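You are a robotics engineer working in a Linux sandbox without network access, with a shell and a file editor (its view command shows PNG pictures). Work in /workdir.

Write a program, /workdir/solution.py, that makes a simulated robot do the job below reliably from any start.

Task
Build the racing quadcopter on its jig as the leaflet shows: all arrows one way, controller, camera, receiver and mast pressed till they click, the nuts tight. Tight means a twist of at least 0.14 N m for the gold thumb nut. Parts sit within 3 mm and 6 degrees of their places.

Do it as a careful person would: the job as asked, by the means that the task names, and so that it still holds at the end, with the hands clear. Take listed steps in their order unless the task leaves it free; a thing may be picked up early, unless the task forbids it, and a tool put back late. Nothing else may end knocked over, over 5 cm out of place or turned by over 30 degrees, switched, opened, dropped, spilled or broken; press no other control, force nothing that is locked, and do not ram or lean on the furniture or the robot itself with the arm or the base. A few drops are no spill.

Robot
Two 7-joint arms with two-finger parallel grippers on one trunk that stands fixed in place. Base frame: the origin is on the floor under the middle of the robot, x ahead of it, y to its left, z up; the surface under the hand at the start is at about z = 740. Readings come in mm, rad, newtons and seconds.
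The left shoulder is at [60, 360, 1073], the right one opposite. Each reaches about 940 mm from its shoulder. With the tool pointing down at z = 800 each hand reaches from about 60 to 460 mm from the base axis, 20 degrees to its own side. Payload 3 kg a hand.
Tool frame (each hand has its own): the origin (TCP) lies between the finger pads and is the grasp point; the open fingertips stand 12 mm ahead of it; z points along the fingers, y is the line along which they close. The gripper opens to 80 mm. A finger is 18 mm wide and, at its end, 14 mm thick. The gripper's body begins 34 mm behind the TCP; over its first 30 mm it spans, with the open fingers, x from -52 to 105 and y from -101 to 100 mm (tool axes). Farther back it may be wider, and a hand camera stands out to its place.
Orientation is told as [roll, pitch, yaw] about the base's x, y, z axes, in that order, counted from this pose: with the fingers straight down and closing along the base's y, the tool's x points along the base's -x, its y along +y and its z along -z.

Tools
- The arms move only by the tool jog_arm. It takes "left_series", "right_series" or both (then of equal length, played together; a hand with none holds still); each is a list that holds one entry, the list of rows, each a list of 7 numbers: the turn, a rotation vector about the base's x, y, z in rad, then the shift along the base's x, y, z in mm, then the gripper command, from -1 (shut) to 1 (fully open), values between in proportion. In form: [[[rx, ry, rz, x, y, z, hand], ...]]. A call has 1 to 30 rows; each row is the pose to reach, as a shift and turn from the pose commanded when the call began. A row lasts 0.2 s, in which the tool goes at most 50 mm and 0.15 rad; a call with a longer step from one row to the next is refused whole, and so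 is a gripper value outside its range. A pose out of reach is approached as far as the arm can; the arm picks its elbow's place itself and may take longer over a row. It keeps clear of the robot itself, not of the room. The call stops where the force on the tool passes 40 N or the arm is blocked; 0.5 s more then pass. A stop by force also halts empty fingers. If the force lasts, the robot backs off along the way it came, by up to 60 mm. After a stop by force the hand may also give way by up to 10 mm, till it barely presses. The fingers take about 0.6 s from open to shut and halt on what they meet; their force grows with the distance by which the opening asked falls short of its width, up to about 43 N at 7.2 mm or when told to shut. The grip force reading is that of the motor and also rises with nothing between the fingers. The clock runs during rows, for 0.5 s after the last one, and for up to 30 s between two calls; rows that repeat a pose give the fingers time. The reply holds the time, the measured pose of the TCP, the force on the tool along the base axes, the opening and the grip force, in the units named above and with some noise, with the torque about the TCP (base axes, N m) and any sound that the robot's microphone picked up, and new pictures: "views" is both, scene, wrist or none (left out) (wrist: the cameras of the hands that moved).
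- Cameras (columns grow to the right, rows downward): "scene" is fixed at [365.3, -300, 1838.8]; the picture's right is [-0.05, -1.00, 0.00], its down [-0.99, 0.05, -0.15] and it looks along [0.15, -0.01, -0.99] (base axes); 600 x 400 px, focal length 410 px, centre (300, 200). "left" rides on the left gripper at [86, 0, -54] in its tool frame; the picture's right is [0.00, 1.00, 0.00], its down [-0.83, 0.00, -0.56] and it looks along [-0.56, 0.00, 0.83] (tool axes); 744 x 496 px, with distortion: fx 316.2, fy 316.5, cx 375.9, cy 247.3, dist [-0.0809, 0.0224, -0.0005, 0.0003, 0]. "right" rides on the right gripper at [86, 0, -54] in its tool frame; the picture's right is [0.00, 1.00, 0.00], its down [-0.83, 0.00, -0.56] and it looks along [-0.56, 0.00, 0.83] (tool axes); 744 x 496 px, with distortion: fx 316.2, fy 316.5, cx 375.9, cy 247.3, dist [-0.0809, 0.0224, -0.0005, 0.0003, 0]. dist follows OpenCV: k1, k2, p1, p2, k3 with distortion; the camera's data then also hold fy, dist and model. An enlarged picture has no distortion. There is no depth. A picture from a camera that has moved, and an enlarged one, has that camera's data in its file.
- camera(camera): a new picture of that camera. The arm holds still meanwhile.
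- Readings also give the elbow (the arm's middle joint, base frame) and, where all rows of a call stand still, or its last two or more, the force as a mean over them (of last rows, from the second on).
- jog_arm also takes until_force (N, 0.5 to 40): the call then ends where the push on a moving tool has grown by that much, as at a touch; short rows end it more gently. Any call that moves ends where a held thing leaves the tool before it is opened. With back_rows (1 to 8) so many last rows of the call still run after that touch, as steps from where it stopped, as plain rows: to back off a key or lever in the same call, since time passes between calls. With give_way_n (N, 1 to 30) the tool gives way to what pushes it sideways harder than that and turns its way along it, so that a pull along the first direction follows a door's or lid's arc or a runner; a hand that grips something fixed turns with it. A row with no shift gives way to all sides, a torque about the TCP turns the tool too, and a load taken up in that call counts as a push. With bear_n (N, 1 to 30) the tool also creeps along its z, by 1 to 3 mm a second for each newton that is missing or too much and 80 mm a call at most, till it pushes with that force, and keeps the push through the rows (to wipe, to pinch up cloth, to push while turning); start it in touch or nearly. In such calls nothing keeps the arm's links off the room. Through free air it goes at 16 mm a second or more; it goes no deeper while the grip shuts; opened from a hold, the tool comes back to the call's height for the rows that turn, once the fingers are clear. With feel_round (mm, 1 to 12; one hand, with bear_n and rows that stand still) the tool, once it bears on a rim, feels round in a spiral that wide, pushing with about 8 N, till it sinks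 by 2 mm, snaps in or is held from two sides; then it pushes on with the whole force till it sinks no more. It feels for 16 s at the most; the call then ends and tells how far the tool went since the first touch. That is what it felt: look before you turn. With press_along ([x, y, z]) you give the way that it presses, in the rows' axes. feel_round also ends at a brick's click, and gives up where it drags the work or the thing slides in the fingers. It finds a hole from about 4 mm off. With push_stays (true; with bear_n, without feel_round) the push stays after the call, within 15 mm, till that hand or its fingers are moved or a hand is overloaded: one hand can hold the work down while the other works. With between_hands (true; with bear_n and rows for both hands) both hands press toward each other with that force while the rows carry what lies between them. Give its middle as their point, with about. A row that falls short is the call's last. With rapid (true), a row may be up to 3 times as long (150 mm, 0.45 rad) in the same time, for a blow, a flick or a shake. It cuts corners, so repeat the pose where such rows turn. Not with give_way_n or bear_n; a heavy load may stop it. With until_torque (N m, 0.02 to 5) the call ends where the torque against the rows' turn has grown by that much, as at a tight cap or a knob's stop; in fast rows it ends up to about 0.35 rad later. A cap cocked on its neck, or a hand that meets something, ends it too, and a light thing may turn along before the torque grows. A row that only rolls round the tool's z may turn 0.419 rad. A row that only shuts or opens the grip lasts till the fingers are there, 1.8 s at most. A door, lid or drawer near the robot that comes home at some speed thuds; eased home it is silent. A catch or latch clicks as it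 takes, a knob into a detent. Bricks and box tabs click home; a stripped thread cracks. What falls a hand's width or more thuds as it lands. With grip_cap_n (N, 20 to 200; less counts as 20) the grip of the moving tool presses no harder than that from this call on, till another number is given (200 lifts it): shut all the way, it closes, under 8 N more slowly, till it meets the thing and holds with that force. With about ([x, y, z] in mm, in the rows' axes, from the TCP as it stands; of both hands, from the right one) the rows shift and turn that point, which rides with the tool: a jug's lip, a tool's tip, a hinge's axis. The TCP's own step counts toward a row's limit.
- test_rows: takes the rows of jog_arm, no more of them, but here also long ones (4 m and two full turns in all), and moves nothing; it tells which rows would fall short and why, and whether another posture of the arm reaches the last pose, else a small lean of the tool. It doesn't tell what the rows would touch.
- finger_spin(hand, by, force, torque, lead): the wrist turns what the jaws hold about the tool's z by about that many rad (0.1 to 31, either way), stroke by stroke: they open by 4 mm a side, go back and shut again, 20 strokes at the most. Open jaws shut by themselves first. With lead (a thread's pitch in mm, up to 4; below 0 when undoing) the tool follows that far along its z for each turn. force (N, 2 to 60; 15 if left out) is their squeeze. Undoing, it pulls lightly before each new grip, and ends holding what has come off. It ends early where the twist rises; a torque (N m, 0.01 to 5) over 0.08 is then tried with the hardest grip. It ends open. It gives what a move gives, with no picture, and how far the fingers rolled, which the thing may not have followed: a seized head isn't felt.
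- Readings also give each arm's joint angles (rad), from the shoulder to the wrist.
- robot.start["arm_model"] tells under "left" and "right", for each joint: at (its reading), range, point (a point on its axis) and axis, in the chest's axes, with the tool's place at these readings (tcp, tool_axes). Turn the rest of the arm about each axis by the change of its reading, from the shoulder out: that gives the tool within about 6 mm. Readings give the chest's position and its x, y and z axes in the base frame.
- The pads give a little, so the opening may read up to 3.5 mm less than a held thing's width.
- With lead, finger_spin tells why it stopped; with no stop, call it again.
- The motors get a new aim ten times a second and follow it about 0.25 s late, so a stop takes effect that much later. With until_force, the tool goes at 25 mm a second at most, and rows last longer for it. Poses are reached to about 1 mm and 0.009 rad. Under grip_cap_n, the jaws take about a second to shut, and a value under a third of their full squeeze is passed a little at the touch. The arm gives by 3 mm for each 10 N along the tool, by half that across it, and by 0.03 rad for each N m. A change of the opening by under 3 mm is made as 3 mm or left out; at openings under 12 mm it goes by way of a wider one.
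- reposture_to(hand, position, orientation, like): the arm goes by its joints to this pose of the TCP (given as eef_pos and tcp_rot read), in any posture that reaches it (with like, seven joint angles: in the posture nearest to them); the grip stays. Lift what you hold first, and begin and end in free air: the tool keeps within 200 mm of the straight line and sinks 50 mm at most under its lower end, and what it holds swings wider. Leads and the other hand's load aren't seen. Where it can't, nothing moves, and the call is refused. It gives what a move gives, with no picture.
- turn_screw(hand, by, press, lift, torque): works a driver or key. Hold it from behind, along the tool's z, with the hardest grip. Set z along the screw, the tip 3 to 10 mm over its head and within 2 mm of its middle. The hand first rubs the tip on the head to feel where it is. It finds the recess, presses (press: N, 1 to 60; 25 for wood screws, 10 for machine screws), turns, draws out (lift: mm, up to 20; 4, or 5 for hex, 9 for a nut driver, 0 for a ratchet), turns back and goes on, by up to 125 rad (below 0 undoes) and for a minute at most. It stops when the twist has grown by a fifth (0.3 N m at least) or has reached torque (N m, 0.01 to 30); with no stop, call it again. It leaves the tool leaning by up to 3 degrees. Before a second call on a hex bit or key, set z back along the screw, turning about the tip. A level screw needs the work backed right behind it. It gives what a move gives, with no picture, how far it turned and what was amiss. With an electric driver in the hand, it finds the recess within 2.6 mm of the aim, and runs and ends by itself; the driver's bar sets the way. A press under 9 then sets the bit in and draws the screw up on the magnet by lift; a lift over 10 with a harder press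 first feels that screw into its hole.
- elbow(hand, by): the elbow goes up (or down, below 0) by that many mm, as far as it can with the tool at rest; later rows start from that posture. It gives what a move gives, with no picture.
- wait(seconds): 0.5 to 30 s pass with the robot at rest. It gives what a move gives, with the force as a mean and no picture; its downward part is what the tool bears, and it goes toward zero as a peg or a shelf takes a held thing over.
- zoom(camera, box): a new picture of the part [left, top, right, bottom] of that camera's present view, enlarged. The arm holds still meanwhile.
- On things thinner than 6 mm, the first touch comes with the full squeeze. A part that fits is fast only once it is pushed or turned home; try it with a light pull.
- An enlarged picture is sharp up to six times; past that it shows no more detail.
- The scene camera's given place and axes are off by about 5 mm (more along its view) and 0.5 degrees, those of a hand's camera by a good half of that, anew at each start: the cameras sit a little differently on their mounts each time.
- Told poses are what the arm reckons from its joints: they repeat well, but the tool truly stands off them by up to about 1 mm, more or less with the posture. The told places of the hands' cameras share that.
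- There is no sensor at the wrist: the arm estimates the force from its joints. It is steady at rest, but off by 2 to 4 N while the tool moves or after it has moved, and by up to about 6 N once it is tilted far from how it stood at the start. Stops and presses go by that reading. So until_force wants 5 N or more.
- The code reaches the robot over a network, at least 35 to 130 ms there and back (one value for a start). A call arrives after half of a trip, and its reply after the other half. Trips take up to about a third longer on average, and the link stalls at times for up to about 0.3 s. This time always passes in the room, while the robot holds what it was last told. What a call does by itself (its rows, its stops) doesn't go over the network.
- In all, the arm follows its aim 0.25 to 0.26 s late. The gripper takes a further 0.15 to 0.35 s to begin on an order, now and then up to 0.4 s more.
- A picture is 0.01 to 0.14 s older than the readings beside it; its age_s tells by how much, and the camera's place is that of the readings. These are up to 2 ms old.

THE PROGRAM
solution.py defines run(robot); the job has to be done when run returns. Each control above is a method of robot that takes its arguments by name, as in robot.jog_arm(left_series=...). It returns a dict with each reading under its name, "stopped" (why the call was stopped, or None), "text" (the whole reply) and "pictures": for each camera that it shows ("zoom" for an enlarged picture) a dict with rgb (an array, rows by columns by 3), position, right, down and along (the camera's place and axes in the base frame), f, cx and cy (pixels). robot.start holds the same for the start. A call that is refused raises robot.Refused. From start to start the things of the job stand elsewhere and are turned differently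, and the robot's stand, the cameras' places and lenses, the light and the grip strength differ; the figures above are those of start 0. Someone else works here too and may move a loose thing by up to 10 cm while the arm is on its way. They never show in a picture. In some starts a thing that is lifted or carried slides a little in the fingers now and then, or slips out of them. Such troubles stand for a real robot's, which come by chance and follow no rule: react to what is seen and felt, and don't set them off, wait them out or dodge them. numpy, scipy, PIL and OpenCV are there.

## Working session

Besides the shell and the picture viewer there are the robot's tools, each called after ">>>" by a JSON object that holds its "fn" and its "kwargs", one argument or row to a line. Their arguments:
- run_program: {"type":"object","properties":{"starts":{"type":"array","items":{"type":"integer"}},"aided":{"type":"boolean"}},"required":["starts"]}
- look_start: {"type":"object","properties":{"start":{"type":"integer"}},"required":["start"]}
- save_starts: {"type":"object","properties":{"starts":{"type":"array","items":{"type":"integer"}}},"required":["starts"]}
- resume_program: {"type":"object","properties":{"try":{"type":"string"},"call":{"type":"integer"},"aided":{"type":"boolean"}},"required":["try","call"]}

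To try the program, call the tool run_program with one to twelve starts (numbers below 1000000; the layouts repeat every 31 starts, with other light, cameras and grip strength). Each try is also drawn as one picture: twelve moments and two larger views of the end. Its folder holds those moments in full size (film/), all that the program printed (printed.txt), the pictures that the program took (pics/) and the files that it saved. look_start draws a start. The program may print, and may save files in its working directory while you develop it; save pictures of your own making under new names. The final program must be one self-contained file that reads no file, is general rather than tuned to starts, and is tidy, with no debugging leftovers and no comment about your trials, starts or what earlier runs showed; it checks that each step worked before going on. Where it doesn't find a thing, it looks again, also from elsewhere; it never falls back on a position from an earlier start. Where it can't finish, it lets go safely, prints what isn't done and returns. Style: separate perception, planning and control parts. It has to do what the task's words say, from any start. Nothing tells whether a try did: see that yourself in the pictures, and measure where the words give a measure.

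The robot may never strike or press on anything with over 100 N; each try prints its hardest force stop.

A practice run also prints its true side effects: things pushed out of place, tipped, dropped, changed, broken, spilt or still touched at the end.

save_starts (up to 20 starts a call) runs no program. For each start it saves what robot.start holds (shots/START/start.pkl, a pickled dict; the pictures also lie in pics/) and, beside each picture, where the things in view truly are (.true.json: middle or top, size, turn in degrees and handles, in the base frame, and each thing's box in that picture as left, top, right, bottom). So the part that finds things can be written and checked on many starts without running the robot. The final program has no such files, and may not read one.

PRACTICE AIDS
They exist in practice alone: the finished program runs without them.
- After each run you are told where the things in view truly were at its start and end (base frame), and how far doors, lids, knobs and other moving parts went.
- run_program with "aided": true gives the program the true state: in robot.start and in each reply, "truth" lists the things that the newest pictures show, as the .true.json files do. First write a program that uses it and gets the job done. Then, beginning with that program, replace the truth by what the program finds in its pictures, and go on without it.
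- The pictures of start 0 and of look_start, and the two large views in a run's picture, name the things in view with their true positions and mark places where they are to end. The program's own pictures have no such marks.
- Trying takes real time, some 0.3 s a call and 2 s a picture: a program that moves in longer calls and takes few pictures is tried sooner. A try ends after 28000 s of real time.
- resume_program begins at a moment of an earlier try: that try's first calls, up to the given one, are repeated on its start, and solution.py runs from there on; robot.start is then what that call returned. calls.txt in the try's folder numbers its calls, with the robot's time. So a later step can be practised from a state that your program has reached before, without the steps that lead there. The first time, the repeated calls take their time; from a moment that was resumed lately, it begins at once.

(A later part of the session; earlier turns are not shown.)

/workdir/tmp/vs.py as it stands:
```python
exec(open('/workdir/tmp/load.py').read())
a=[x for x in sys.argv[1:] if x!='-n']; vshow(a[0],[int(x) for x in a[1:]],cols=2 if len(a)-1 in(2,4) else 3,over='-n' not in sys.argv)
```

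```bash
cd /workdir && cat src/m_job.py
```

```text
# =====================================================================================
# Control, part 3: handling one part
# =====================================================================================

NUT_TORQUE, NUT_LEAD, SPINS = 0.22, 0.8, 4
NUT_GRIP = 15.5  # how high over a nut's underside the tool stands to spin it
STANDS_PROUD = {None: 2.0, "click": 3.5, "thread": 6.2}  # how high over its seat a part may come to rest, by fastening
NUDGES = (0.0, 0.0, 0.015, -0.015)  # how far the part is turned from where it seems to fit, at each try


class Handler:
    def __init__(self, rig, scout, tactics):
        self.rig, self.scout, self.tactics, self.world = rig, scout, tactics, scout.world

    def approach(self, thing, goal, at_once):
        """Brings a hand to where it sees the part from close by, and returns it; None if there is no way to take it."""
        starts = {side: hand.pose for side, hand in self.rig.hands.items()}
        for side, grasp, _ in itertools.islice(self.tactics.moves(thing, goal, at_once, starts), 6):
            viewpoint = self.rig.planners[side].viewpoint(grasp.pose)
            if self.rig.travel(self.rig.hands[side], viewpoint, grasp.pose):
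                return self.rig.hands[side]
        return None

    def take(self, hand, thing, goal, at_once):
        """Picks up the part in front of the hand. Returns the move that it made, or None if the hand is still empty."""
        if not self.scout.inspect(hand, thing):
            log.say("not there", thing.kind, thing.middle.round())  #dev
            return self.scout.find_again(thing, thing.middle)
        for move in itertools.islice(self.tactics.moves(thing, goal, at_once, {hand.side: hand.pose}), 6):
            above = self.rig.planners[hand.side].hover(move.grasp.pose, FULLY_OPEN, None)
            if self.rig.travel(hand, above, move.grasp.pose):
                log("take", thing.kind, hand.side, "direct" if move.direct else "skew" if move.grasp.pinch.skew else "relay", np.round(move.grasp.pinch.point), round(move.grasp.cost, 2), move.grasp.pose[:3, 3], round(np.arcsin(move.grasp.pose[2, 0]) / DEG), round(heading_of(move.grasp.pose) / DEG), round(hand.arm.stretch(move.grasp.pose)))  #dev
                self.world.misses.append((thing.kind, move.grasp.pinch, thing.middle))
                if self.pinch(hand, thing, move.grasp):
                    self.world.misses.clear()
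                    hand.creep(raised(hand.pose, 12), 4)
                    self.rig.lift_clear(hand, 20)
                    self.scout.measure_load(hand)
                    return move
                hand.go(raised(hand.pose, above[2, 3] - hand.pose[2, 3]))
                return self.scout.take_stock([hand.look()])
        return None

    def pinch(self, hand, thing, grasp):
        """Lowers the fingers round the part and shuts them. Returns whether they hold it."""
        height, pinch = grasp.pose[2, 3], grasp.pinch
        feel = "plate" in thing.kind and finger_rise(self.world, grasp.pose[None], grasp.opening, self.world.others(thing))[0] > -1.5
        hand.grip(grasp.opening)
        if hand.touch(raised(grasp.pose, 3), 5, 9, 0) or hand.touch(raised(grasp.pose, -4 * feel), 1.0, 5, height + 1.5):
            if hand.pose[2, 3] > height + 2 + 1.5 * feel:
                log.say("bumped", thing.kind, (hand.pose - grasp.pose)[:3, 3])  #dev
                return False
            hand.creep(raised(hand.pose, 1.1), 2)
        elif feel:
            hand.creep(grasp.pose, 2)
        load = load_of(thing, hand.pose, pinch)
        hand.grip(0.0)
        log("gripped", hand.width, round(pinch.width, 1))  #dev
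        if not (7 if pinch.skew else max(1, pinch.width - 4.5)) < hand.width < pinch.width + 2.5 + 6 * pinch.skew:
            log.say("missed", thing.kind, hand.width)  #dev
            hand.grip(grasp.opening)
            return False
        hand.load, hand.least_width = load, 7 if pinch.skew else max(1, hand.width - 4.5)
        return True

    def let_go(self, hand, thing, opening, pose, doubt):
        hand.load = None
        hand.grip(opening)
        thing.put(pose, doubt)
        hand.creep(raised(hand.pose, 10), 4)
        self.rig.lift_clear(hand)

    def carry(self, hand, plan):
        """Takes the load above the first tool pose of a plan that the arm gets to, and returns the plan's entry.

        An entry is (tool pose, least height above it, anything else, later tool poses). The plan is made anew if the part slides.
        """
        for _ in range(4):
            for entry in itertools.islice(plan(), 10):
                above = self.rig.planners[hand.side].hover(entry[0], hand.width + 1.5, hand.load, entry[1])
                if self.rig.travel(hand, above, entry[0], *entry[3:]):
                    break
            else:
                return None
            hold = hand.load.hold
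            if self.scout.measure_load(hand):
                return entry[0], entry[0] @ hold, entry[2]
        return None

    def set_down(self, hand, goal, avoid=()):
        """Puts the load on a free spot of the table."""
        thing, entry = hand.load.thing, self.carry(hand, lambda: ((tool, 10, pose) for tool, pose in self.tactics.ways_to_be_rid_of(
            hand.side, hand.load, hand.pose, goal, avoid)))
        if entry is None:
            raise Unfinished(f"there is no place to set the {thing.kind} down")
        tool, planned, rest = entry
        log("set down", thing.kind, rest[:3, 3], round(np.arcsin(tool[2, 0]) / DEG), round(heading_of(tool) / DEG))  #dev
        sunk = lowest(thing.shape, planned) - lowest(thing.shape, tool @ hand.load.hold)
        floor = tool[2, 3] + sunk
        if not hand.touch(raised(tool, sunk + 3), 4, 7, 0):
            hand.touch(raised(tool, sunk - 0.4), 1.2, 6, floor + 1.5)
        load = hand.load
        self.let_go(hand, thing, opening_for(load), rest, 2.0)
        if load.pinch.skew:
            self.scout.find_again(thing, thing.middle)

    def draw_near(self, hand, target):
        """Draws a far part toward the robot with the end of the motor arm in the hand."""
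        things = self.world.others(target, hand.load.thing)
        entry = self.carry(hand, lambda: ((stroke.start, 25, stroke.pull, shift(*stroke.pull) @ stroke.start)
                                          for stroke in self.tactics.strokes(target, hand.load, things)))
        if entry:
            _, hoe, pull = entry
            tool = hoe @ inverse(hand.load.hold)
            log("stroke", target.kind, target.middle.round(), pull.round(), round(np.arcsin(hoe[2, 0]) / DEG), round(hand.arm.stretch(tool)))  #dev
            hand.creep(raised(tool, 15), 5)
            if hand.touch(tool, 3, 6, 0):
                tool = raised(tool, hand.pose[2, 3] - tool[2, 3] + 1.5)
            hand.creep(shift(*pull) @ tool, 6, until_force=12)
            target.put(shift(*(hand.pose - tool)[:2, 3]) @ target.pose, 10.0)
            hand.creep(shift(*-6 * unit(pull) + 12 * UP) @ hand.pose, 4)
        self.set_down(hand, self.tactics.last_seat(hand.load.thing), [target])
        if entry:
            self.scout.find_again(target, target.middle)

    def line_up(self, hand, seat, tool):
        """Measures the load and the build in one picture from just over the pins. Returns the tool's pose for the seat."""
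        shape = hand.load.thing.shape
        hand.creep(raised(tool, seat.entry + 6), 5, until_force=9)
        hand.hold_still()
        corners, home = shape.corners * 1.15, self.world.jig.pose @ seat.pose
        view = hand.look(np.vstack([apply(hand.pose @ hand.load.hold, corners), apply(home, corners),
                                    apply(home, box(-35, 35, -35, 35, 0, 0))]))
        self.scout.measure_load(hand, view)
        home = build_fit(self.world, view.behind([(shape, hand.pose @ hand.load.hold)])).pose @ seat.pose
        if seat.kind in ROUND:
            home = home @ turn(z=wrap(heading_of(hand.pose) - heading_of(home @ inverse(hand.load.hold))))
        return home @ inverse(hand.load.hold)

    def lower(self, hand, seat, tool, feel):
        """Lowers the load over its pins, feeling round for them if need be and allowed. Returns whether it went down."""
        proud = tool[2, 3] + STANDS_PROUD[seat.fastening]
        for height in (4.0, 2.2, 0.8):
            hand.creep(raised(tool, seat.entry + height), 3)
        hand.sounds = ""
        if not hand.touch(raised(tool, seat.entry - 4), 1.0, 6, proud):
            hand.touch(raised(tool, -2.5), 3, 9, proud)
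        elif feel and hand.pose[2, 3] > proud:
            hand.jog(np.zeros((2, 6)), bear_n=9, feel_round=3)
            log.say("felt", seat.kind, (hand.pose - tool)[:3, 3], hand.stopped)  #dev
            tool[:2, 3] = hand.pose[:2, 3]
        log("  down", step_between(tool, hand.pose) * [1, 1, 1, 57, 57, 57], hand.force)  #dev
        return hand.pose[2, 3] < proud

    def press_home(self, hand, tool):
        """Presses the load, harder each time, and returns whether it clicked."""
        for force in (27, 31, 34):
            if not hand.sounds:
                hand.creep(raised(tool, -14), 1.5, until_force=force)
                log("  pressed", step_between(tool, hand.pose) * [1, 1, 1, 57, 57, 57], hand.force, hand.sounds)  #dev
        return bool(hand.sounds)

    def tighten(self, hand, opening, home):
        """Lets the nut go on its stud, centres the fingers on it and runs it down. Returns whether it stayed on the stud.

        The hand never lifts a nut that it has spun, as the whole build would come along.
        """
        load, hand.load = hand.load, None
        x, y, height = (hand.pose @ load.hold)[:3, 3]
        tool = flat(x, y, height + NUT_GRIP, heading_of(hand.pose)) @ TOOL_DOWN
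        for _ in range(3):
            hand.grip(opening)
            hand.creep(tool, 3)
            hand.grip(0.0)
            log("  nut", hand.width, hand.pose[:3, 3] - home[:3, 3])  #dev
            if abs(hand.width - load.pinch.width) > 3.5:
                return False
            for _ in range(SPINS):
                hand.use("finger_spin", by=25, force=15, torque=NUT_TORQUE, lead=NUT_LEAD)
                log("  spun", hand.pose[:3, 3] - home[:3, 3], hand.stopped)  #dev
                if hand.stopped:
                    break
            if SPINS < 3: return True  #dev
            if "torque asked for" in (hand.stopped or ""):
                return True
            log.say("not tight", hand.stopped)  #dev
            tool[2, 3] = np.clip(hand.pose[2, 3], home[2, 3] + NUT_GRIP, height + NUT_GRIP)
        print("A nut may not be tight.")
        return True

    def leave_on_seat(self, hand, seat, opening):
        """Lets go of a part that has gone down its pins, and makes sure that it sits there."""
        thing, home = hand.load.thing, self.world.jig.pose @ seat.pose
        seated = seat.fastening != "thread" or self.tighten(hand, opening, home)
        self.let_go(hand, thing, opening, home, 0.0)
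        if seated and (seat.fastening or self.scout.finds_seated(hand, seat)):
            thing.seat = seat
            log("SEATED", seat.kind)  #dev
        else:
            log.say("not seated", seat.kind)  #dev
            self.scout.find_again(thing, thing.middle)

    def fit(self, hand, seat):
        """Brings the load over its pins, lowers it onto them and makes it fast; if that fails, sets it aside."""
        world, thing, planner = self.world, hand.load.thing, self.rig.planners[hand.side]
        for tool, opening in itertools.islice(self.tactics.seat_poses(seat, hand.load, hand.pose), 6):
            above = planner.hover(raised(tool, seat.entry), hand.width + 1.5, hand.load)
            if self.rig.travel(hand, above, tool):
                break
        else:
            return self.set_down(hand, seat)
        home = world.jig.pose @ seat.pose
        for number, nudge in enumerate(NUDGES):
            tool = moved(self.line_up(hand, seat, tool), [0, 0, 0, 0, 0, nudge])
            seated = shift(*(home - tool @ hand.load.hold)[:3, 3]) @ tool
            if hand.load.pinch.skew or hand_rise(world, seated[None], opening, world.others(thing))[0] > 2:
                log.say("slid too far", seat.kind)  #dev
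                break
            if self.lower(hand, seat, tool, number > 0) and (seat.fastening != "click" or self.press_home(hand, tool)):
                return self.leave_on_seat(hand, seat, opening)
            log.say("no entry", seat.kind, round(hand.pose[2, 3] - tool[2, 3], 1))  #dev
            hand.creep(raised(hand.pose, tool[2, 3] + seat.entry + 4 - hand.pose[2, 3]), 4)
        self.rig.lift_clear(hand, 10)
        return self.set_down(hand, seat)


# =====================================================================================
# Control, part 4: the order of work
# =====================================================================================

TABLE_LEVEL = 740.0  # roughly; the jig's pictures tell it better


class Job:
    def __init__(self, robot):
        self.world = World(TABLE_LEVEL)
        log.world = self.world  #dev
        self.rig = Rig(robot, self.world)
        self.scout, self.tactics = Scout(self.rig, self.world), Tactics(self.world, self.rig.planners)
        self.handler = Handler(self.rig, self.scout, self.tactics)
        self.tidied = Counter()

    def advance(self, thing, goal, at_once, waiting=()):
        """One step toward using a part for its goal or, if not at once, toward having it ready on a free spot.

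        Waiting are the parts for whose sake this is done.
        """
        cover = [other for other in self.world.loose() if other not in (thing, *waiting) and other.lies_on(thing)]
        hand = None if cover else self.handler.approach(thing, goal, at_once)
        if hand is None:
            return self.make_way(thing, cover, (*waiting, thing))
        place = thing.middle
        try:
            move = self.handler.take(hand, thing, goal, at_once)
            if move and move.direct:
                (self.handler.draw_near if isinstance(goal, Thing) else self.handler.fit)(hand, goal)
            elif move:
                self.handler.set_down(hand, goal, waiting)
        except Dropped:
            log.say("dropped", thing.kind, hand.pose[:3, 3].round())  #dev
            hand.load = None
            self.scout.find_again(thing, np.r_[hand.pose[:2, 3], self.world.level])
        if "plate" in thing.kind and self.scout.missing_kinds():
            self.scout.take_stock(self.scout.look_at(place))
        return None

    def make_way(self, thing, cover, waiting):
        """One step toward getting at a part: moves another one aside, or draws it nearer with a motor arm."""
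        tactics, hoes = self.tactics, [hoe for hoe in self.world.loose(*HOES) if hoe not in waiting]
        blockers = cover or [other for other in tactics.pinch_blockers(thing) or [] if other not in waiting]
        if not blockers and thing.doubt > SECOND_LOOK:
            return self.scout.review(thing)
        if not blockers and hoes:
            blockers = tactics.stroke_blockers(thing)
        log("blocked", thing.kind, thing.middle.round(), blockers and [other.kind for other in blockers])  #dev
        if blockers is None or len(waiting) > 4 or not (blockers or hoes) or set(blockers) & set(waiting):
            raise OutOfReach(f"the {thing.kind} cannot be reached")
        if blockers:
            other = min(blockers, key=lambda other: other.middle[0])
            return self.advance(other, tactics.last_seat(other), False, waiting)
        start = self.rig.hands[tactics.nearest_side(thing)].pose
        hoe = min(hoes, key=lambda hoe: norm(hoe.middle - thing.middle) + 500 * tactics.awkward(hoe)
                  - 1000 * any(tactics.direct_moves(hoe, thing, start)))
        return self.advance(hoe, thing, True, waiting)

    def tidy(self, seat):
        """Moves those parts to free spots that lie on the jig, or that would be hard to take at their turn."""
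        while True:
            things = [thing for thing in self.world.loose() if self.tidied[thing.kind] < 6 + 3 * KIT[thing.kind] and (
                thing.reaches_over(self.world.jig) and thing.kind != seat.kind or self.tactics.awkward(thing))]
            if not things:
                return
            thing = min(things, key=lambda thing: thing.middle[0])
            self.tidied[thing.kind] += 1
            log("tidy", thing.kind, thing.middle.round())  #dev
            with contextlib.suppress(OutOfReach):
                self.advance(thing, self.tactics.last_seat(thing), False)

    def fill(self, seat):
        home, tried = (self.world.jig.pose @ seat.pose)[:3, 3], Counter()
        for _ in range(14):
            self.tidy(seat)
            if not self.world.loose(seat.kind):
                self.scout.search(seat.kind)
            if not self.world.loose(seat.kind):
                raise Unfinished(f"no {seat.kind} is to be seen")
            thing = min(self.world.loose(seat.kind), key=lambda thing: norm(thing.middle - home) + 60 * tried[thing])
            tried[thing] += 1
            self.advance(thing, seat, True)
            if self.world.occupant(seat):
                return
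        raise Unfinished(f"the {seat.kind} does not go onto its place")

    def withdraw(self):
        """Lowers whatever a hand still holds until it meets something, lets go, and parks the hand."""
        hand = self.rig.working
        if hand and hand.load:
            load, hand.load = hand.load, None
            hand.touch(raised(hand.pose, self.world.level - hand.pose[2, 3]), 6, 6, 0)
            hand.grip(opening_for(load))
        with contextlib.suppress(Unfinished):
            self.rig.park()


def run(robot):
    job = Job(robot)
    try:
        job.scout.survey()
        for seat in SEATS[:LIMIT]:
            job.fill(seat)
    except Unfinished as trouble:
        print(f"Stopped: {trouble}. Not fitted: {', '.join(seat.kind for seat in job.world.open_seats())}.")
    job.withdraw()
```

>>> {"fn": "run_program", "kwargs": {
  "starts": [177,178,179],
  "aided": true
}}

```text
start 177: the program ran to its end; ended at 2128 s after 1066 calls; force stops 0; side effects: none; picture: runs/032_start177/film.png
truly, at the start (base frame, mm): bottom plate middle [768.0, -43.0, 781.0], turned -94.0 degrees; orange motor arm middle [691.0, -517.0, 757.0], turned -83.0 degrees; orange motor arm middle [489.0, -187.0, 757.0], turned 59.0 degrees; white motor arm middle [635.0, -500.0, 757.0], turned -90.0 degrees; white motor arm middle [770.0, -501.0, 757.0], turned -103.0 degrees; grey deck plate middle [550.0, -25.0, 762.0], turned 34.0 degrees; blue power board middle [897.0, -565.0, 744.0], turned -120.0 degrees; purple standoff middle [656.0, -337.0, 761.0], turned -50.0 degrees; purple standoff middle [819.0, 63.0, 755.0], turned 5.0 degrees; purple standoff middle [688.0, 117.0, 761.0], turned 129.0 degrees; purple standoff middle [774.0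, 71.0, 755.0], turned 52.0 degrees; top plate middle [673.0, -36.0, 761.0], turned -94.0 degrees; red flight controller middle [427.0, -623.0, 745.0], turned 110.0 degrees; yellow nose camera middle [483.0, -418.0, 749.0], turned -87.0 degrees; green tail receiver middle [877.0, -642.0, 748.0], turned -149.0 degrees; white compass mast middle [876.0, -9.0, 762.0], turned 5.0 degrees
truly, at the end (base frame, mm): bottom plate middle [700.0, -273.0, 784.0], turned -90.0 degrees; orange motor arm middle [755.0, -341.0, 778.0], turned -44.0 degrees; orange motor arm middle [647.0, -343.0, 778.0], turned -134.0 degrees; white motor arm middle [646.0, -198.0, 778.0], turned 135.0 degrees; white motor arm middle [754.0, -198.0, 778.0], turned 45.0 degrees; grey deck plate middle [700.0, -273.0, 777.0], turned -90.0 degrees; blue power board middle [700.0, -266.0, 774.0], turned -90.0 degrees; purple standoff middle [679.0, -230.0, 784.0], turned -19.0 degrees; purple standoff middle [679.0, -310.0, 784.0], turned 129.0 degrees; purple standoff middle [723.0, -230.0, 784.0], turned -34.0 degrees; top plate middle [701.0, -273.0, 805.0], turned -90.0 degrees; red flight controller middle [700.0, -271.0, 784.0], turned -90.0 degrees; yellow nose camera middle [701.0, -336.0, 781.0], turned -90.0 degrees; green tail receiver middle [700.0, -203.0, 777.0], turned -90.0 degrees; white compass mast middle [701.0, -270.0, 824.0], turned 16.0 degrees; gold thumb nut middle [722.0, -230.0, 808.0], turned 80.0 degrees
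915 refused left [ 390. -159.  837.] [ 271. -271.  792.]
917 refused left [ 274. -268.  794.] [ 311. -391.  792.]
918 travel left True [ 276. -272.  794.] [ 311. -391.  792.]
920 refused left [ 277. -272.  809.] [ 307. -390.  788.]
922 travel left True [ 298. -335.  796.] [ 307. -390.  788.]
1725 no entry nut 7.8

start 178: the program ran to its end; ended at 871 s after 712 calls; force stops 0; side effects: none; picture: runs/032_start178/film.png
truly, at the start (base frame, mm): bottom plate middle [740.0, -10.0, 781.0], turned -101.0 degrees; orange motor arm middle [637.0, -468.0, 757.0], turned -92.0 degrees; orange motor arm middle [472.0, -205.0, 757.0], turned 73.0 degrees; white motor arm middle [576.0, -439.0, 757.0], turned 93.0 degrees; white motor arm middle [747.0, -434.0, 757.0], turned 75.0 degrees; grey deck plate middle [432.0, 7.0, 751.0], turned -2.0 degrees; blue power board middle [713.0, -571.0, 744.0], turned -169.0 degrees; purple standoff middle [472.0, 92.0, 755.0], turned -118.0 degrees; purple standoff middle [888.0, 74.0, 755.0], turned 168.0 degrees; purple standoff middle [760.0, 192.0, 755.0], turned -102.0 degrees; purple standoff middle [750.0, 146.0, 755.0], turned 13.0 degrees; top plate middle [646.0, 7.0, 761.0], turned -101.0 degrees; red flight controller middle [490.0, -325.0, 745.0], turned 128.0 degrees; yellow nose camera middle [918.0, -471.0, 749.0], turned 30.0 degrees; green tail receiver middle [324.0, -475.0, 748.0], turned -96.0 degrees; white compass mast middle [834.0, 156.0, 762.0], turned 98.0 degrees
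truly, at the end (base frame, mm): bottom plate middle [650.0, -222.0, 784.0], turned -90.0 degrees; orange motor arm middle [597.0, -291.0, 778.0], turned -135.0 degrees; orange motor arm middle [705.0, -292.0, 778.0], turned -45.0 degrees; white motor arm middle [597.0, -148.0, 778.0], turned 135.0 degrees; white motor arm middle [705.0, -148.0, 778.0], turned 45.0 degrees; grey deck plate middle [651.0, -222.0, 777.0], turned -90.0 degrees; blue power board middle [651.0, -215.0, 774.0], turned -90.0 degrees; purple standoff middle [473.0, -85.0, 755.0], turned 169.0 degrees; purple standoff middle [760.0, 192.0, 755.0], turned -102.0 degrees; purple standoff middle [750.0, 146.0, 755.0], turned 13.0 degrees; top plate middle [646.0, 7.0, 761.0], turned -101.0 degrees; red flight controller middle [651.0, -220.0, 784.0], turned -90.0 degrees; yellow nose camera middle [709.0, -419.0, 749.0], turned 116.0 degrees; green tail receiver middle [651.0, -152.0, 777.0], turned -90.0 degrees; white compass mast middle [834.0, 156.0, 762.0], turned 98.0 degrees; gold thumb nut middle [504.0, -404.0, 746.0], turned 41.0 degrees
818 missed camera 23.7
830 missed camera 23.7
864 missed camera 23.7
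Stopped: the camera does not go onto its place. Not fitted: camera, standoff, standoff, standoff, standoff, top plate, nut, nut, nut, nut, mast.

start 179: the program ran to its end; ended at 1315 s after 768 calls; force stops 0; side effects: none; picture: runs/032_start179/film.png
truly, at the start (base frame, mm): bottom plate middle [864.0, 155.0, 769.0], turned 180.0 degrees; orange motor arm middle [840.0, -187.0, 757.0], turned 97.0 degrees; orange motor arm middle [565.0, -529.0, 757.0], turned 161.0 degrees; white motor arm middle [415.0, -263.0, 757.0], turned 5.0 degrees; white motor arm middle [724.0, -421.0, 757.0], turned -81.0 degrees; grey deck plate middle [605.0, 68.0, 766.0], turned -90.0 degrees; blue power board middle [828.0, -404.0, 744.0], turned -19.0 degrees; purple standoff middle [510.0, 133.0, 755.0], turned -66.0 degrees; purple standoff middle [503.0, -116.0, 755.0], turned 13.0 degrees; purple standoff middle [685.0, 244.0, 755.0], turned 174.0 degrees; purple standoff middle [799.0, -18.0, 755.0], turned 122.0 degrees; top plate middle [707.0, 46.0, 761.0], turned -67.0 degrees; red flight controller middle [464.0, -391.0, 745.0], turned 82.0 degrees; yellow nose camera middle [929.0, -491.0, 749.0], turned 24.0 degrees; green tail receiver middle [788.0, -469.0, 748.0], turned 37.0 degrees; white compass mast middle [872.0, 78.0, 762.0], turned 70.0 degrees
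truly, at the end (base frame, mm): bottom plate middle [700.0, -172.0, 784.0], turned -90.0 degrees; orange motor arm middle [647.0, -242.0, 778.0], turned -134.0 degrees; orange motor arm middle [755.0, -240.0, 778.0], turned -43.0 degrees; white motor arm middle [646.0, -97.0, 778.0], turned 134.0 degrees; white motor arm middle [753.0, -96.0, 778.0], turned 47.0 degrees; grey deck plate middle [700.0, -172.0, 777.0], turned -90.0 degrees; purple standoff middle [722.0, -129.0, 784.0], turned -130.0 degrees; purple standoff middle [722.0, -209.0, 784.0], turned 40.0 degrees; purple standoff middle [678.0, -209.0, 784.0], turned -40.0 degrees; top plate middle [700.0, -172.0, 805.0], turned -90.0 degrees; red flight controller middle [700.0, -169.0, 784.0], turned -90.0 degrees; yellow nose camera middle [700.0, -235.0, 781.0], turned -90.0 degrees; white compass mast middle [872.0, 78.0, 762.0], turned 70.0 degrees; gold thumb nut middle [722.0, -209.0, 808.0], turned -177.0 degrees; gold thumb nut middle [678.0, -209.0, 808.0], turned -42.0 degrees; gold thumb nut middle [832.0, -526.0, 746.0], turned -32.0 degrees
1215 no entry nut 9.7
1228 felt nut [-1.09 -0.27  9.01] stopped in row 2 (right hand): it sank and bears again, or is held from two sides; the commanded pose is now the measured one
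1228 no entry nut 9.0
1248 felt nut [ 1.82 -4.78  6.3 ] stopped in row 2 (right hand): it sank and bears again, or is held from two sides; the commanded pose is now the measured one
1248 no entry nut 6.3
1266 felt nut [0.04 8.79 2.64] stopped in row 2 (right hand): it sank and bears again, or is held from two sides; the commanded pose is now the measured one
1292 not tight the grip shut on nothing
1299 not seated nut
Stopped: the nut cannot be reached. Not fitted: nut, nut, mast.
```

```bash
cd /workdir && cat tmp/lg.sh; grep -n -i "camera" runs/032_start178/log.txt | cut -c1-200 | head -90
```

```text
#!/bin/sh
# tmp/lg.sh RUN [from] [to]: condensed log
awk -v a=${2:-0} -v b=${3:-99999} '/^ *view/{v=$2; next} {t=$1+0; if(t>=a&&t<=b){ if(v!=""){printf "(v%s) ",v; v=""}; print}}' /workdir/runs/$1/log.txt | grep -v " found \|  colours" | sed 's/  */ /g; s/\[ /[/g' | cut -c1-${W:-170}
25:  31.1 found camera [ 912. -470.  756.] 0.69 86
60: 103.7 tidy camera [ 912. -470.  756.]
63: 116.7 found camera [ 914. -470.  752.] 0.67 90
64: 116.7 review camera False False
65: 116.7 tidy camera [ 914. -470.  752.]
66: 116.7 blocked camera [ 914. -470.  752.] []
77: 140.0 stroke camera [ 914. -470.  752.] [-114.   -5.    0.] 26 671
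81: 166.2 find again camera [ 801. -476.  752.]
85: 180.9 stock gone [] missing ['camera']
86: 180.9 found camera [ 814. -473.  749.] 0.81 90
141: 291.4   close camera 0.91 0.9 90.5
142: 291.4   close camera 0.6 0.55 88.3
257: 532.0   close camera 0.99 0.99 90.3
258: 532.0   close camera 0.69 0.69 89.1
260: 532.0 inspect camera 0.99 [-0.17 -0.21  0.02  0.01 -0.01  0.18]
261: 533.2 take camera right relay [ 0  0 12] 1.0 [ 809.5  -474.52  755.25] 0 20 679
264: 540.6   held camera 0.94 [-0.27 -0.12  0.05 -0.18 -0.12 -0.21] 0.94 [-0.28 -0.12  0.04 -0.23 -0.13 -0.24]
266: 542.5   held camera 0.95 [ 0.04  0.02  0.05  0.05 -0.27 -0.03] 0.95 [-0.02  0.02  0.12  0.13 -0.37 -0.02]
267: 542.5 set down camera [ 701.98 -410.15  749.19] 0 50
269: 554.4   close camera 0.97 0.97 90.6
270: 554.4   close camera 0.63 0.63 90.1
272: 554.4 inspect camera 0.97 [  17.7   -13.88    0.31 -115.13 -137.08   -0.07]
273: 559.1 take camera right relay [ 0  0 12] 1.0 [ 710.5  -416.3   755.52] 0 50 575
276: 567.0   held camera 0.41 [ 0.02  0.18  0.13  0.17 -0.22  0.09] 0.37 [ 1.67 -0.04 -1.24  0.25  4.48 -0.41]
278: 570.2   held camera 0.46 [-0.15  0.06  0.01  0.15 -0.08 -0.26] 0.44 [-0.56  0.04  0.35  0.15 -2.16 -0.14]
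279: 570.2 set down camera [ 726.88 -414.65  749.19] 0 110
281: 580.5   close camera 0.7 0.69 89.6
282: 580.5   close camera 0.94 0.93 90.6
284: 580.5 inspect camera 0.93 [ -22.12   -7.63    0.23   59.65 -168.81    0.  ]
285: 583.2 take camera right relay [ 4.  0. 14.] 1.0 [ 716.94 -413.22  753.42] 0 19 582
288: 590.2   held camera 0.91 [ 0.35  0.11 -0.3   0.69  0.38  0.26] 0.91 [ 0.37  0.12 -0.31  0.87  0.37  0.44]
290: 593.4   held camera 0.95 [ 0.13  0.02 -0.1  -0.02 -0.1   0.07] 0.95 [ 0.15  0.02 -0.11 -0.02 -0.1   0.08]
291: 593.4 set down camera [ 702.04 -409.97  749.19] 0 -41
293: 607.0   close camera 0.96 0.96 90.6
294: 607.0   close camera 0.62 0.63 91.7
296: 607.0 inspect camera 0.96 [  16.77  -14.52    0.29 -117.18 -135.37    0.04]
297: 611.5 take camera right relay [ 0  0 12] 1.0 [ 709.74 -416.63  755.49] 0 49 575
300: 618.3   held camera 0.41 [-0.47  0.22  0.25  0.06 -0.2   0.26] 0.38 [ 1.01 -0.02 -0.99  0.24  3.73  0.08]
302: 621.5   held camera 0.46 [-0.24  0.03  0.1   0.04 -0.31 -0.11] 0.47 [-1.3   0.18  1.08  0.01 -5.27  0.17]
303: 621.5 set down camera [ 721.87 -414.85  749.19] 0 109
305: 631.8   close camera 0.72 0.72 89.6
306: 631.8   close camera 0.93 0.92 90.6
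308: 631.8 inspect camera 0.92 [ -22.37   -7.91    0.27   57.39 -169.59    0.01]
309: 634.6 take camera right relay [ 4.  0. 14.] 1.0 [ 711.78 -413.83  753.45] 0 19 577
312: 641.3   held camera 0.91 [ 0.39  0.18 -0.21  0.38  0.32  0.31] 0.92 [ 0.48  0.18 -0.28  0.65  0.23  0.49]
314: 645.4   held camera 0.96 [ 0.18  0.   -0.14  0.09 -0.24  0.1 ] 0.95 [ 0.2   0.01 -0.16  0.12 -0.24  0.13]
315: 645.4 set down camera [ 697.11 -409.81  749.19] 0 -41
317: 659.0   close camera 0.96 0.97 90.7
318: 659.0   close camera 0.63 0.61 90.2
320: 659.0 inspect camera 0.97 [  16.81  -15.23    0.15 -119.04 -133.67    0.04]
321: 663.5 take camera right relay [ 0  0 12] 1.0 [ 704.96 -417.05  755.36] 0 48 570
324: 670.6   held camera 0.38 [0.14 0.14 0.3  0.15 0.   0.02] 0.33 [ 4.3  -0.12 -3.04  0.63  9.51 -0.3 ]
325: 673.8 set down camera [ 721.87 -414.92  749.19] 0 108
326: 679.3 find again camera [ 709. -414.  749.]
330: 689.8 stock gone [] missing ['camera']
331: 689.8 found camera [ 709. -415.  749.] 0.81 90
333: 692.8   close camera 0.92 0.9 90.5
334: 692.8   close camera 0.65 0.61 82.8
336: 692.8 inspect camera 0.9 [ 0.83  0.16  0.33 -0.01  0.04  0.2 ]
337: 694.1 take camera right relay [ 4.  0. 14.] 1.0 [ 712.07 -413.7   753.27] 0 19 577
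340: 701.1   held camera 0.91 [ 0.45  0.18 -0.72 -0.02  0.65  0.39] 0.91 [ 0.59  0.19 -0.83  0.01  0.58  0.46]
342: 705.2   held camera 0.95 [ 0.23  0.   -0.17 -0.06 -0.17  0.02] 0.95 [ 0.26  0.01 -0.19 -0.09 -0.16 -0.  ]
343: 705.2 set down camera [ 697.06 -409.92  749.19] -1 -41
345: 719.0   close camera 0.97 0.97 90.5
346: 719.0   close camera 0.61 0.61 90.1
348: 719.0 inspect camera 0.97 [  17.38  -15.1     0.31 -116.67 -135.78    0.13]
349: 723.4 take camera right relay [ 0  0 12] 1.0 [ 705.28 -417.26  755.52] 0 50 570
352: 729.8   held camera 0.38 [ 0.29  0.06  0.27  0.15 -0.13 -0.11] 0.4 [-0.16  0.13  0.6   0.23 -1.55 -0.23]
353: 733.0 set down camera [ 721.88 -414.56  749.19] 0 110
354: 738.4 find again camera [ 709. -414.  749.]
358: 748.7 stock gone [] missing ['camera']
359: 748.7 found camera [ 709. -415.  749.] 0.81 90
361: 751.7   close camera 0.92 0.91 90.6
362: 751.7   close camera 0.63 0.56 90.2
364: 751.7 inspect camera 0.91 [ 0.38  0.19  0.19 -0.01  0.04  0.35]
365: 753.0 take camera right relay [ 4.  0. 14.] 1.0 [ 711.56 -414.26  753.16] 0 21 577
368: 760.3   held camera 0.92 [ 0.2   0.14 -0.52  0.75  0.08  0.19] 0.92 [ 0.29  0.15 -0.59  1.    0.03  0.41]
370: 763.4   held camera 0.95 [ 0.21  0.02 -0.16  0.09 -0.18  0.16] 0.95 [ 0.24  0.02 -0.18  0.14 -0.18  0.2 ]
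371: 763.4 set down camera [ 696.94 -410.28  749.19] 0 -39
373: 777.5   close camera 0.96 0.97 90.7
374: 777.5   close camera 0.63 0.62 91.7
376: 777.5 inspect camera 0.97 [  17.3   -14.47    0.4  -114.23 -137.81    0.11]
377: 781.9 take camera right relay [ 0  0 12] 1.0 [ 705.04 -417.05  755.61] 0 50 570
380: 789.1   held camera 0.37 [0.2  0.13 0.34 0.17 0.29 0.  ] 0.35 [ 2.05 -0.13 -1.14  0.32  5.44 -0.26]
381: 792.3 set down camera [ 721.88 -414.53  749.19] 0 110
382: 797.5 find again camera [ 709. -414.  749.]
386: 808.0 stock gone [] missing ['camera']
387: 808.0 found camera [ 709. -414.  752.] 0.74 0
389: 812.0   close camera 0.84 0.48 3.0
390: 812.0   close camera 0.6 0.49 177.9
```

```bash
cd /workdir && W=170 tmp/lg.sh 032_start178 525 615; W=170 tmp/lg.sh 032_start178 795 875
```

```text
(v66) 532.0 close camera 0.99 0.99 90.3
 532.0 close camera 0.69 0.69 89.1
 532.0 inspect camera 0.99 [-0.17 -0.21 0.02 0.01 -0.01 0.18]
 533.2 take camera right relay [0 0 12] 1.0 [809.5 -474.52 755.25] 0 20 679
 538.5 gripped 23.7 24
(v67) 540.6 held camera 0.94 [-0.27 -0.12 0.05 -0.18 -0.12 -0.21] 0.94 [-0.28 -0.12 0.04 -0.23 -0.13 -0.24]
(v68) 542.5 held camera 0.95 [0.04 0.02 0.05 0.05 -0.27 -0.03] 0.95 [-0.02 0.02 0.12 0.13 -0.37 -0.02]
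 542.5 set down camera [701.98 -410.15 749.19] 0 50
(v69) 554.4 close camera 0.97 0.97 90.6
 554.4 close camera 0.63 0.63 90.1
 554.4 inspect camera 0.97 [17.7 -13.88 0.31 -115.13 -137.08 -0.07]
 559.1 take camera right relay [0 0 12] 1.0 [710.5 -416.3 755.52] 0 50 575
 565.0 gripped 23.7 24
(v70) 567.0 held camera 0.41 [0.02 0.18 0.13 0.17 -0.22 0.09] 0.37 [1.67 -0.04 -1.24 0.25 4.48 -0.41]
(v71) 570.2 held camera 0.46 [-0.15 0.06 0.01 0.15 -0.08 -0.26] 0.44 [-0.56 0.04 0.35 0.15 -2.16 -0.14]
 570.2 set down camera [726.88 -414.65 749.19] 0 110
(v72) 580.5 close camera 0.7 0.69 89.6
 580.5 close camera 0.94 0.93 90.6
 580.5 inspect camera 0.93 [-22.12 -7.63 0.23 59.65 -168.81 0. ]
 583.2 take camera right relay [4. 0. 14.] 1.0 [716.94 -413.22 753.42] 0 19 582
 588.3 gripped 30.2 31
(v73) 590.2 held camera 0.91 [0.35 0.11 -0.3 0.69 0.38 0.26] 0.91 [0.37 0.12 -0.31 0.87 0.37 0.44]
(v74) 593.4 held camera 0.95 [0.13 0.02 -0.1 -0.02 -0.1 0.07] 0.95 [0.15 0.02 -0.11 -0.02 -0.1 0.08]
 593.4 set down camera [702.04 -409.97 749.19] 0 -41
(v75) 607.0 close camera 0.96 0.96 90.6
 607.0 close camera 0.62 0.63 91.7
 607.0 inspect camera 0.96 [16.77 -14.52 0.29 -117.18 -135.37 0.04]
 611.5 take camera right relay [0 0 12] 1.0 [709.74 -416.63 755.49] 0 49 575
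(v98) 797.5 find again camera [709. -414. 749.]
(v101) 808.0 stock gone [] missing ['camera']
(v102) 812.0 close camera 0.84 0.48 3.0
 812.0 close camera 0.6 0.49 177.9
 812.0 inspect camera 0.84 [3.43 -0.48 -5.48 -2.66 -1.43 2.11]
 813.2 take camera right direct [0. 0. 14.] 0.0 [713.11 -417.74 755.56] -3 -68 573
 817.8 gripped 23.7 19
 817.8 missed camera 23.7
(v103) 820.0 stock gone [] missing []
(v104) 823.8 close camera 0.88 0.44 3.3
 823.8 close camera 0.56 0.47 175.1
 823.8 inspect camera 0.88 [2.53 0.68 -0.67 -0.37 0.05 1.09]
 825.0 take camera right direct [0. 0. 14.] 1.5 [715.63 -416.93 754.89] -3 -67 575
 829.8 gripped 23.7 19
 829.8 missed camera 23.7
(v105) 831.7 stock gone [] missing []
(v106) 837.2 close camera 0.7 0.53 11.6
 837.2 close camera 0.53 0.45 172.7
 837.2 inspect camera 0.7 [-2.82 2.34 2.89 -1.2 12.21 -0.75]
 838.5 take camera right relay [4. 0. 14.] 1.0 [714.38 -410.51 754.54] 0 22 579
 843.6 gripped 30.7 31
(v107) 845.5 held camera 0.5 [0.04 0.12 0.37 -0. 0.49 -0.1 ] 0.56 [4.55 -0.02 -2.28 0.73 8.55 0.25]
(v108) 846.9 held camera 0.51 [-0.11 -0.03 0.08 0.13 0.07 -0.13] 0.59 [-5.41 0.42 2.04 -0.53 -17.86 0.1 ]
(v109) 848.5 held camera 0.58 [-0.2 -0.01 0.11 -0.04 -0.29 0.05] 0.59 [-0.4 0.01 0.03 -0.16 -1.77 0.26]
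 848.5 set down camera [715.76 -418.58 739.69] 6 22
(v110) 858.5 close camera 0.92 0.52 1.2
 858.5 close camera 0.58 0.57 175.3
 858.5 inspect camera 0.92 [-4.94 -4.35 -4.85 -1.16 -0.19 3.96]
 859.6 take camera right direct [0. 0. 14.] 0.0 [710.74 -422.5 756.34] -1 -64 575
 864.4 gripped 23.7 19
 864.4 missed camera 23.7
(v111) 866.3 stock gone [] missing []
```

```bash
cd /workdir && python3 tmp/vs.py 032_start178 66 69 70 72 73 102
```

```text
(no output)
```

View /workdir/tmp/o.png

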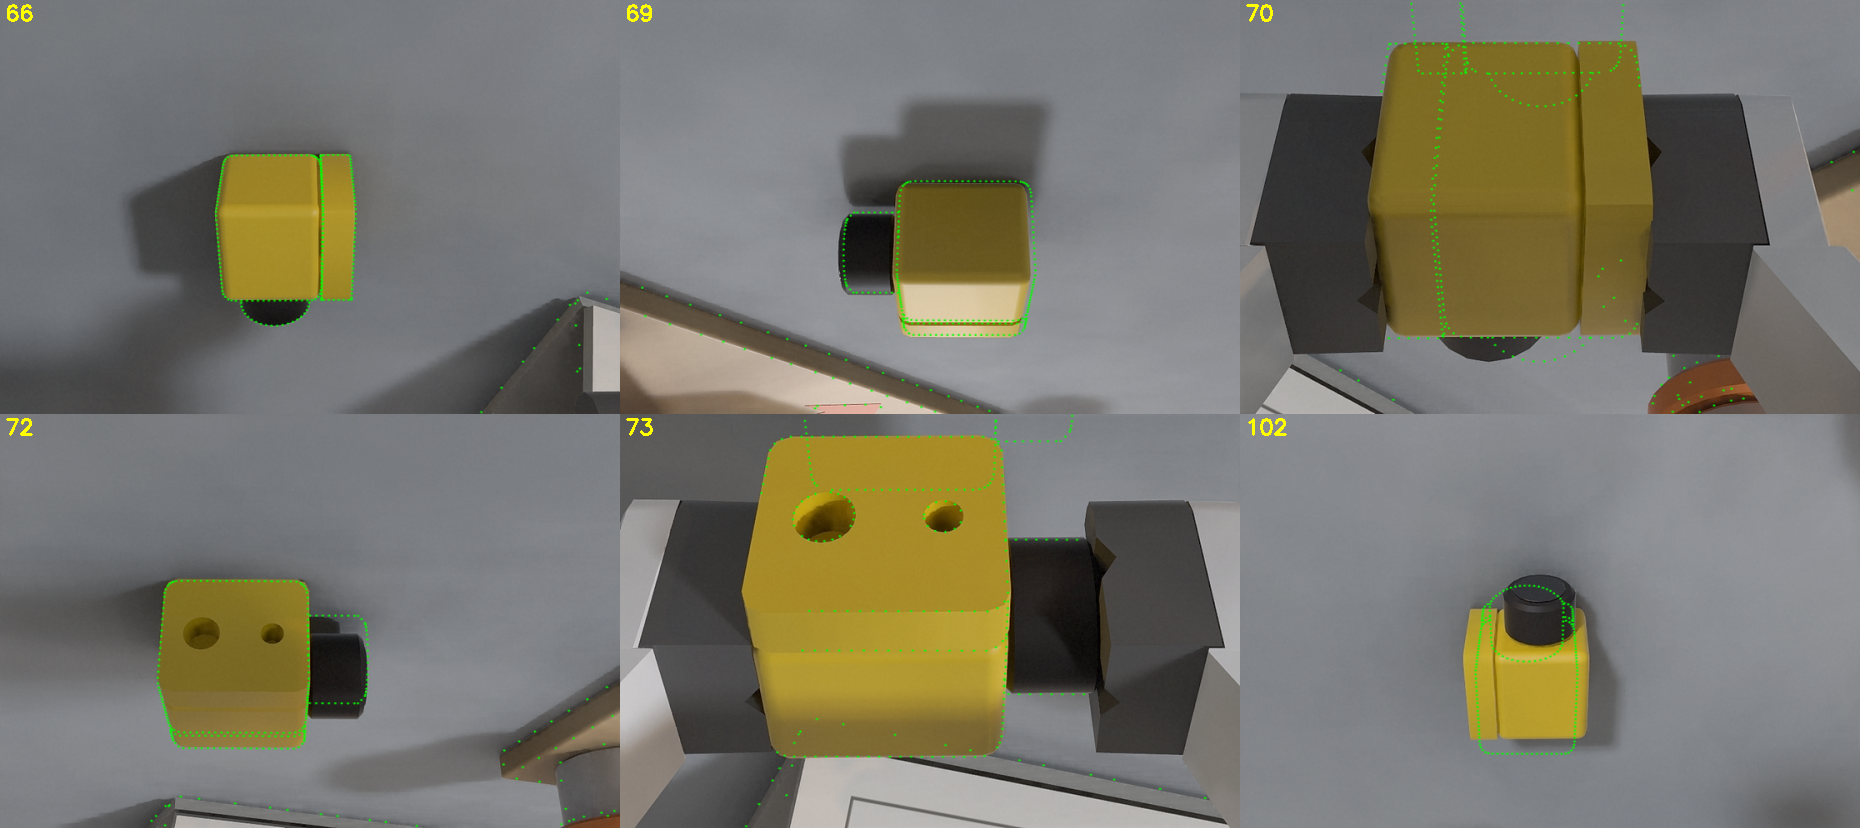

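```bash
cd /workdir && ls runs/031_start177 runs/031_start177/pics | head -20; ls runs/031_start177/pics | wc -l; tail -150 runs/031_start177/calls.txt | cut -c1-130 | head -110
```

```text
runs/031_start177:
calls.txt
film
film.png
pics
printed.txt
solution.py

runs/031_start177/pics:
000_left.json
000_left.png
000_right.json
000_right.png
000_scene.json
000_scene.png
005_right.json
005_right.png
010_left.json
010_left.png
013_left.json
260
440 611.5 s jog_arm
441 611.6 s camera
442 621.5 s reposture_to
443 622.4 s jog_arm
444 622.5 s camera
445 624.3 s reposture_to
446 625.1 s jog_arm
447 625.2 s camera
448 634.8 s reposture_to
449 635.6 s jog_arm
450 635.7 s camera
451 637.7 s reposture_to
452 638.5 s jog_arm
453 638.6 s camera
454 640.1 s reposture_to
455 640.9 s jog_arm
456 641.0 s camera
457 644.6 s reposture_to
458 646.9 s reposture_to
459 647.7 s jog_arm
460 647.8 s camera
461 650.1 s reposture_to
462 650.9 s jog_arm
463 651.0 s camera
464 652.4 s reposture_to
465 653.2 s jog_arm
466 653.3 s camera
467 655.5 s reposture_to
468 656.3 s jog_arm
469 656.4 s camera
470 688.6 s reposture_to
471 691.6 s reposture_to
472 692.4 s jog_arm
473 692.5 s camera
474 694.1 s reposture_to
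475 695.0 s jog_arm
476 695.1 s camera
477 705.6 s reposture_to
478 706.4 s jog_arm
479 706.5 s camera
480 708.1 s reposture_to
481 709.0 s jog_arm
482 709.1 s camera
483 719.7 s reposture_to
484 720.5 s jog_arm
485 720.6 s camera
486 722.3 s reposture_to
487 723.1 s jog_arm
488 723.2 s camera
489 734.3 s reposture_to
490 735.1 s jog_arm
491 735.2 s camera
492 736.8 s reposture_to
493 737.6 s jog_arm
494 737.8 s camera
495 748.3 s reposture_to
496 749.1 s jog_arm
497 749.2 s camera
498 750.8 s reposture_to
499 751.6 s jog_arm
500 751.8 s camera
501 761.8 s reposture_to
502 762.6 s jog_arm
503 762.7 s camera
504 764.3 s reposture_to
505 765.1 s jog_arm
506 765.2 s camera
507 777.3 s reposture_to
508 778.9 s jog_arm
509 779.0 s camera
510 780.5 s reposture_to
511 781.4 s jog_arm
512 781.5 s camera
513 782.9 s reposture_to
514 783.7 s jog_arm
515 783.8 s camera
516 787.2 s reposture_to
517 789.1 s reposture_to
518 789.9 s jog_arm
519 790.0 s camera
520 792.1 s reposture_to
521 792.9 s jog_arm
522 793.0 s camera
523 795.3 s reposture_to
524 796.9 s jog_arm
525 797.2 s camera
526 798.9 s reposture_to
527 799.7 s jog_arm
528 799.8 s camera
529 832.9 s reposture_to
530 835.8 s reposture_to
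531 836.6 s jog_arm
532 836.8 s camera
533 838.5 s reposture_to
534 839.3 s jog_arm
535 839.4 s camera
536 850.6 s reposture_to
537 851.4 s jog_arm
538 851.5 s camera
539 853.2 s reposture_to
540 854.0 s jog_arm
541 854.1 s camera
542 865.9 s reposture_to
543 866.7 s jog_arm
544 866.8 s camera
545 868.4 s reposture_to
546 869.2 s jog_arm
547 869.3 s camera
548 880.5 s reposture_to
549 881.3 s jog_arm
```

```bash
cd /workdir && sed -n 345,440p runs/031_start177/calls.txt | tr '\n' ';' ; echo; ls runs/031_start177/pics | grep png | tr '\n' ' '
```

```text
345 439.9 s zoom;346 441.3 s jog_arm;347 442.9 s reposture_to;348 446.2 s reposture_to;349 447.1 s jog_arm;350 447.2 s zoom;351 448.5 s reposture_to;352 449.7 s jog_arm;353 450.7 s jog_arm;354 451.9 s jog_arm;355 453.6 s jog_arm;356 455.0 s jog_arm;357 455.8 s jog_arm;358 455.9 s zoom;359 458.2 s reposture_to;360 460.4 s reposture_to;361 461.7 s reposture_to;362 462.5 s jog_arm;363 463.3 s jog_arm;364 463.4 s zoom;365 464.6 s jog_arm;366 465.4 s jog_arm;367 466.2 s jog_arm;368 467.9 s jog_arm;369 469.1 s jog_arm;370 471.7 s jog_arm;371 473.7 s jog_arm;372 474.9 s jog_arm;373 475.8 s jog_arm;374 477.0 s jog_arm;375 478.2 s reposture_to;376 481.9 s reposture_to;377 482.7 s jog_arm;378 482.8 s zoom;379 484.2 s reposture_to;380 485.4 s jog_arm;381 486.4 s jog_arm;382 487.9 s jog_arm;383 493.5 s jog_arm;384 494.7 s jog_arm;385 495.5 s jog_arm;386 497.3 s reposture_to;387 498.3 s jog_arm;388 499.5 s jog_arm;389 500.7 s jog_arm;390 501.9 s jog_arm;391 502.8 s jog_arm;392 504.0 s jog_arm;393 505.6 s reposture_to;394 506.4 s jog_arm;395 506.5 s camera;396 508.1 s reposture_to;397 509.0 s jog_arm;398 509.1 s camera;399 510.3 s reposture_to;400 511.1 s jog_arm;401 511.2 s camera;402 532.7 s reposture_to;403 534.3 s jog_arm;404 534.4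 s camera;405 536.1 s reposture_to;406 536.9 s jog_arm;407 537.1 s camera;408 544.8 s reposture_to;409 545.6 s jog_arm;410 545.7 s camera;411 547.6 s reposture_to;412 548.5 s jog_arm;413 548.6 s camera;414 550.3 s reposture_to;415 551.1 s jog_arm;416 551.2 s camera;417 553.0 s reposture_to;418 553.8 s jog_arm;419 553.9 s camera;420 557.0 s reposture_to;421 559.6 s reposture_to;422 560.4 s jog_arm;423 560.5 s camera;424 562.1 s reposture_to;425 562.9 s jog_arm;426 563.0 s camera;427 564.4 s reposture_to;428 565.2 s jog_arm;429 565.3 s camera;430 594.6 s reposture_to;431 595.4 s jog_arm;432 595.5 s camera;433 597.2 s reposture_to;434 598.0 s jog_arm;435 598.1 s camera;436 608.1 s reposture_to;437 608.9 s jog_arm;438 609.0 s camera;439 610.7 s reposture_to;440 611.5 s jog_arm;
000_left.png 000_right.png 000_scene.png 005_right.png 010_left.png 013_left.png 017_left.png 018_zoom.png 023_right.png 027_right.png 030_right.png 034_right.png 035_zoom.png 039_zoom.png 048_zoom.png 050_zoom.png 063_zoom.png 072_zoom.png 077_zoom.png 089_right.png 093_zoom.png 102_zoom.png 109_zoom.png 119_zoom.png 130_right.png 133_right.png 136_right.png 141_zoom.png 162_right.png 166_right.png 169_right.png 173_zoom.png 182_zoom.png 188_zoom.png 197_zoom.png 203_zoom.png 212_zoom.png 216_zoom.png 226_zoom.png 231_zoom.png 240_zoom.png 244_zoom.png 254_zoom.png 259_zoom.png 268_zoom.png 274_zoom.png 284_zoom.png 289_zoom.png 298_zoom.png 306_zoom.png 316_zoom.png 321_zoom.png 330_zoom.png 336_zoom.png 346_zoom.png 351_zoom.png 354_right.png 357_right.png 360_right.png 364_zoom.png 372_zoom.png 377_zoom.png 387_zoom.png 392_zoom.png 400_zoom.png 407_zoom.png 421_zoom.png 439_right.png 442_right.png 445_right.png 449_right.png 452_right.png 455_right.png 458_right.png 461_right.png 464_right.png 468_left.png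 472_left.png 475_left.png 479_left.png 482_left.png 485_left.png 488_left.png 491_left.png 494_left.png 498_left.png 501_left.png 504_left.png 508_right.png 511_right.png 514_right.png 517_right.png 522_left.png 525_left.png 528_left.png 531_left.png 534_left.png 537_left.png 541_left.png 544_left.png 547_left.png 550_left.png 553_left.png 556_left.png 560_left.png 563_left.png 566_left.png 570_right.png 573_right.png 576_right.png 579_right.png 584_left.png 587_left.png 590_left.png 593_left.png 596_left.png 599_left.png 603_left.png 606_left.png 609_left.png 613_right.png 616_right.png 619_right.png 622_right.png 627_left.png 630_left.png 633_left.png 636_left.png 639_left.png 642_left.png 
```

```bash
cd /workdir && cat > tmp/mont.py <<'E'
import sys,cv2,numpy as np,glob
run=sys.argv[1]; ims=[]
for n in sys.argv[2:]:
    f=glob.glob(f'/workdir/runs/{run}/pics/{int(n):03d}_*.png')[0]
    im=cv2.resize(cv2.imread(f),(620,413)); cv2.putText(im,n,(5,22),0,0.8,(0,255,255),2); ims.append(im)
while len(ims)%3: ims.append(np.zeros_like(ims[0]))
cv2.imwrite('/workdir/tmp/o.png',np.vstack([np.hstack(ims[i:i+3]) for i in range(0,len(ims),3)]))
E
python3 tmp/mont.py 031_start177 421 439 442 445 458 622
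```

```text
(no output)
```

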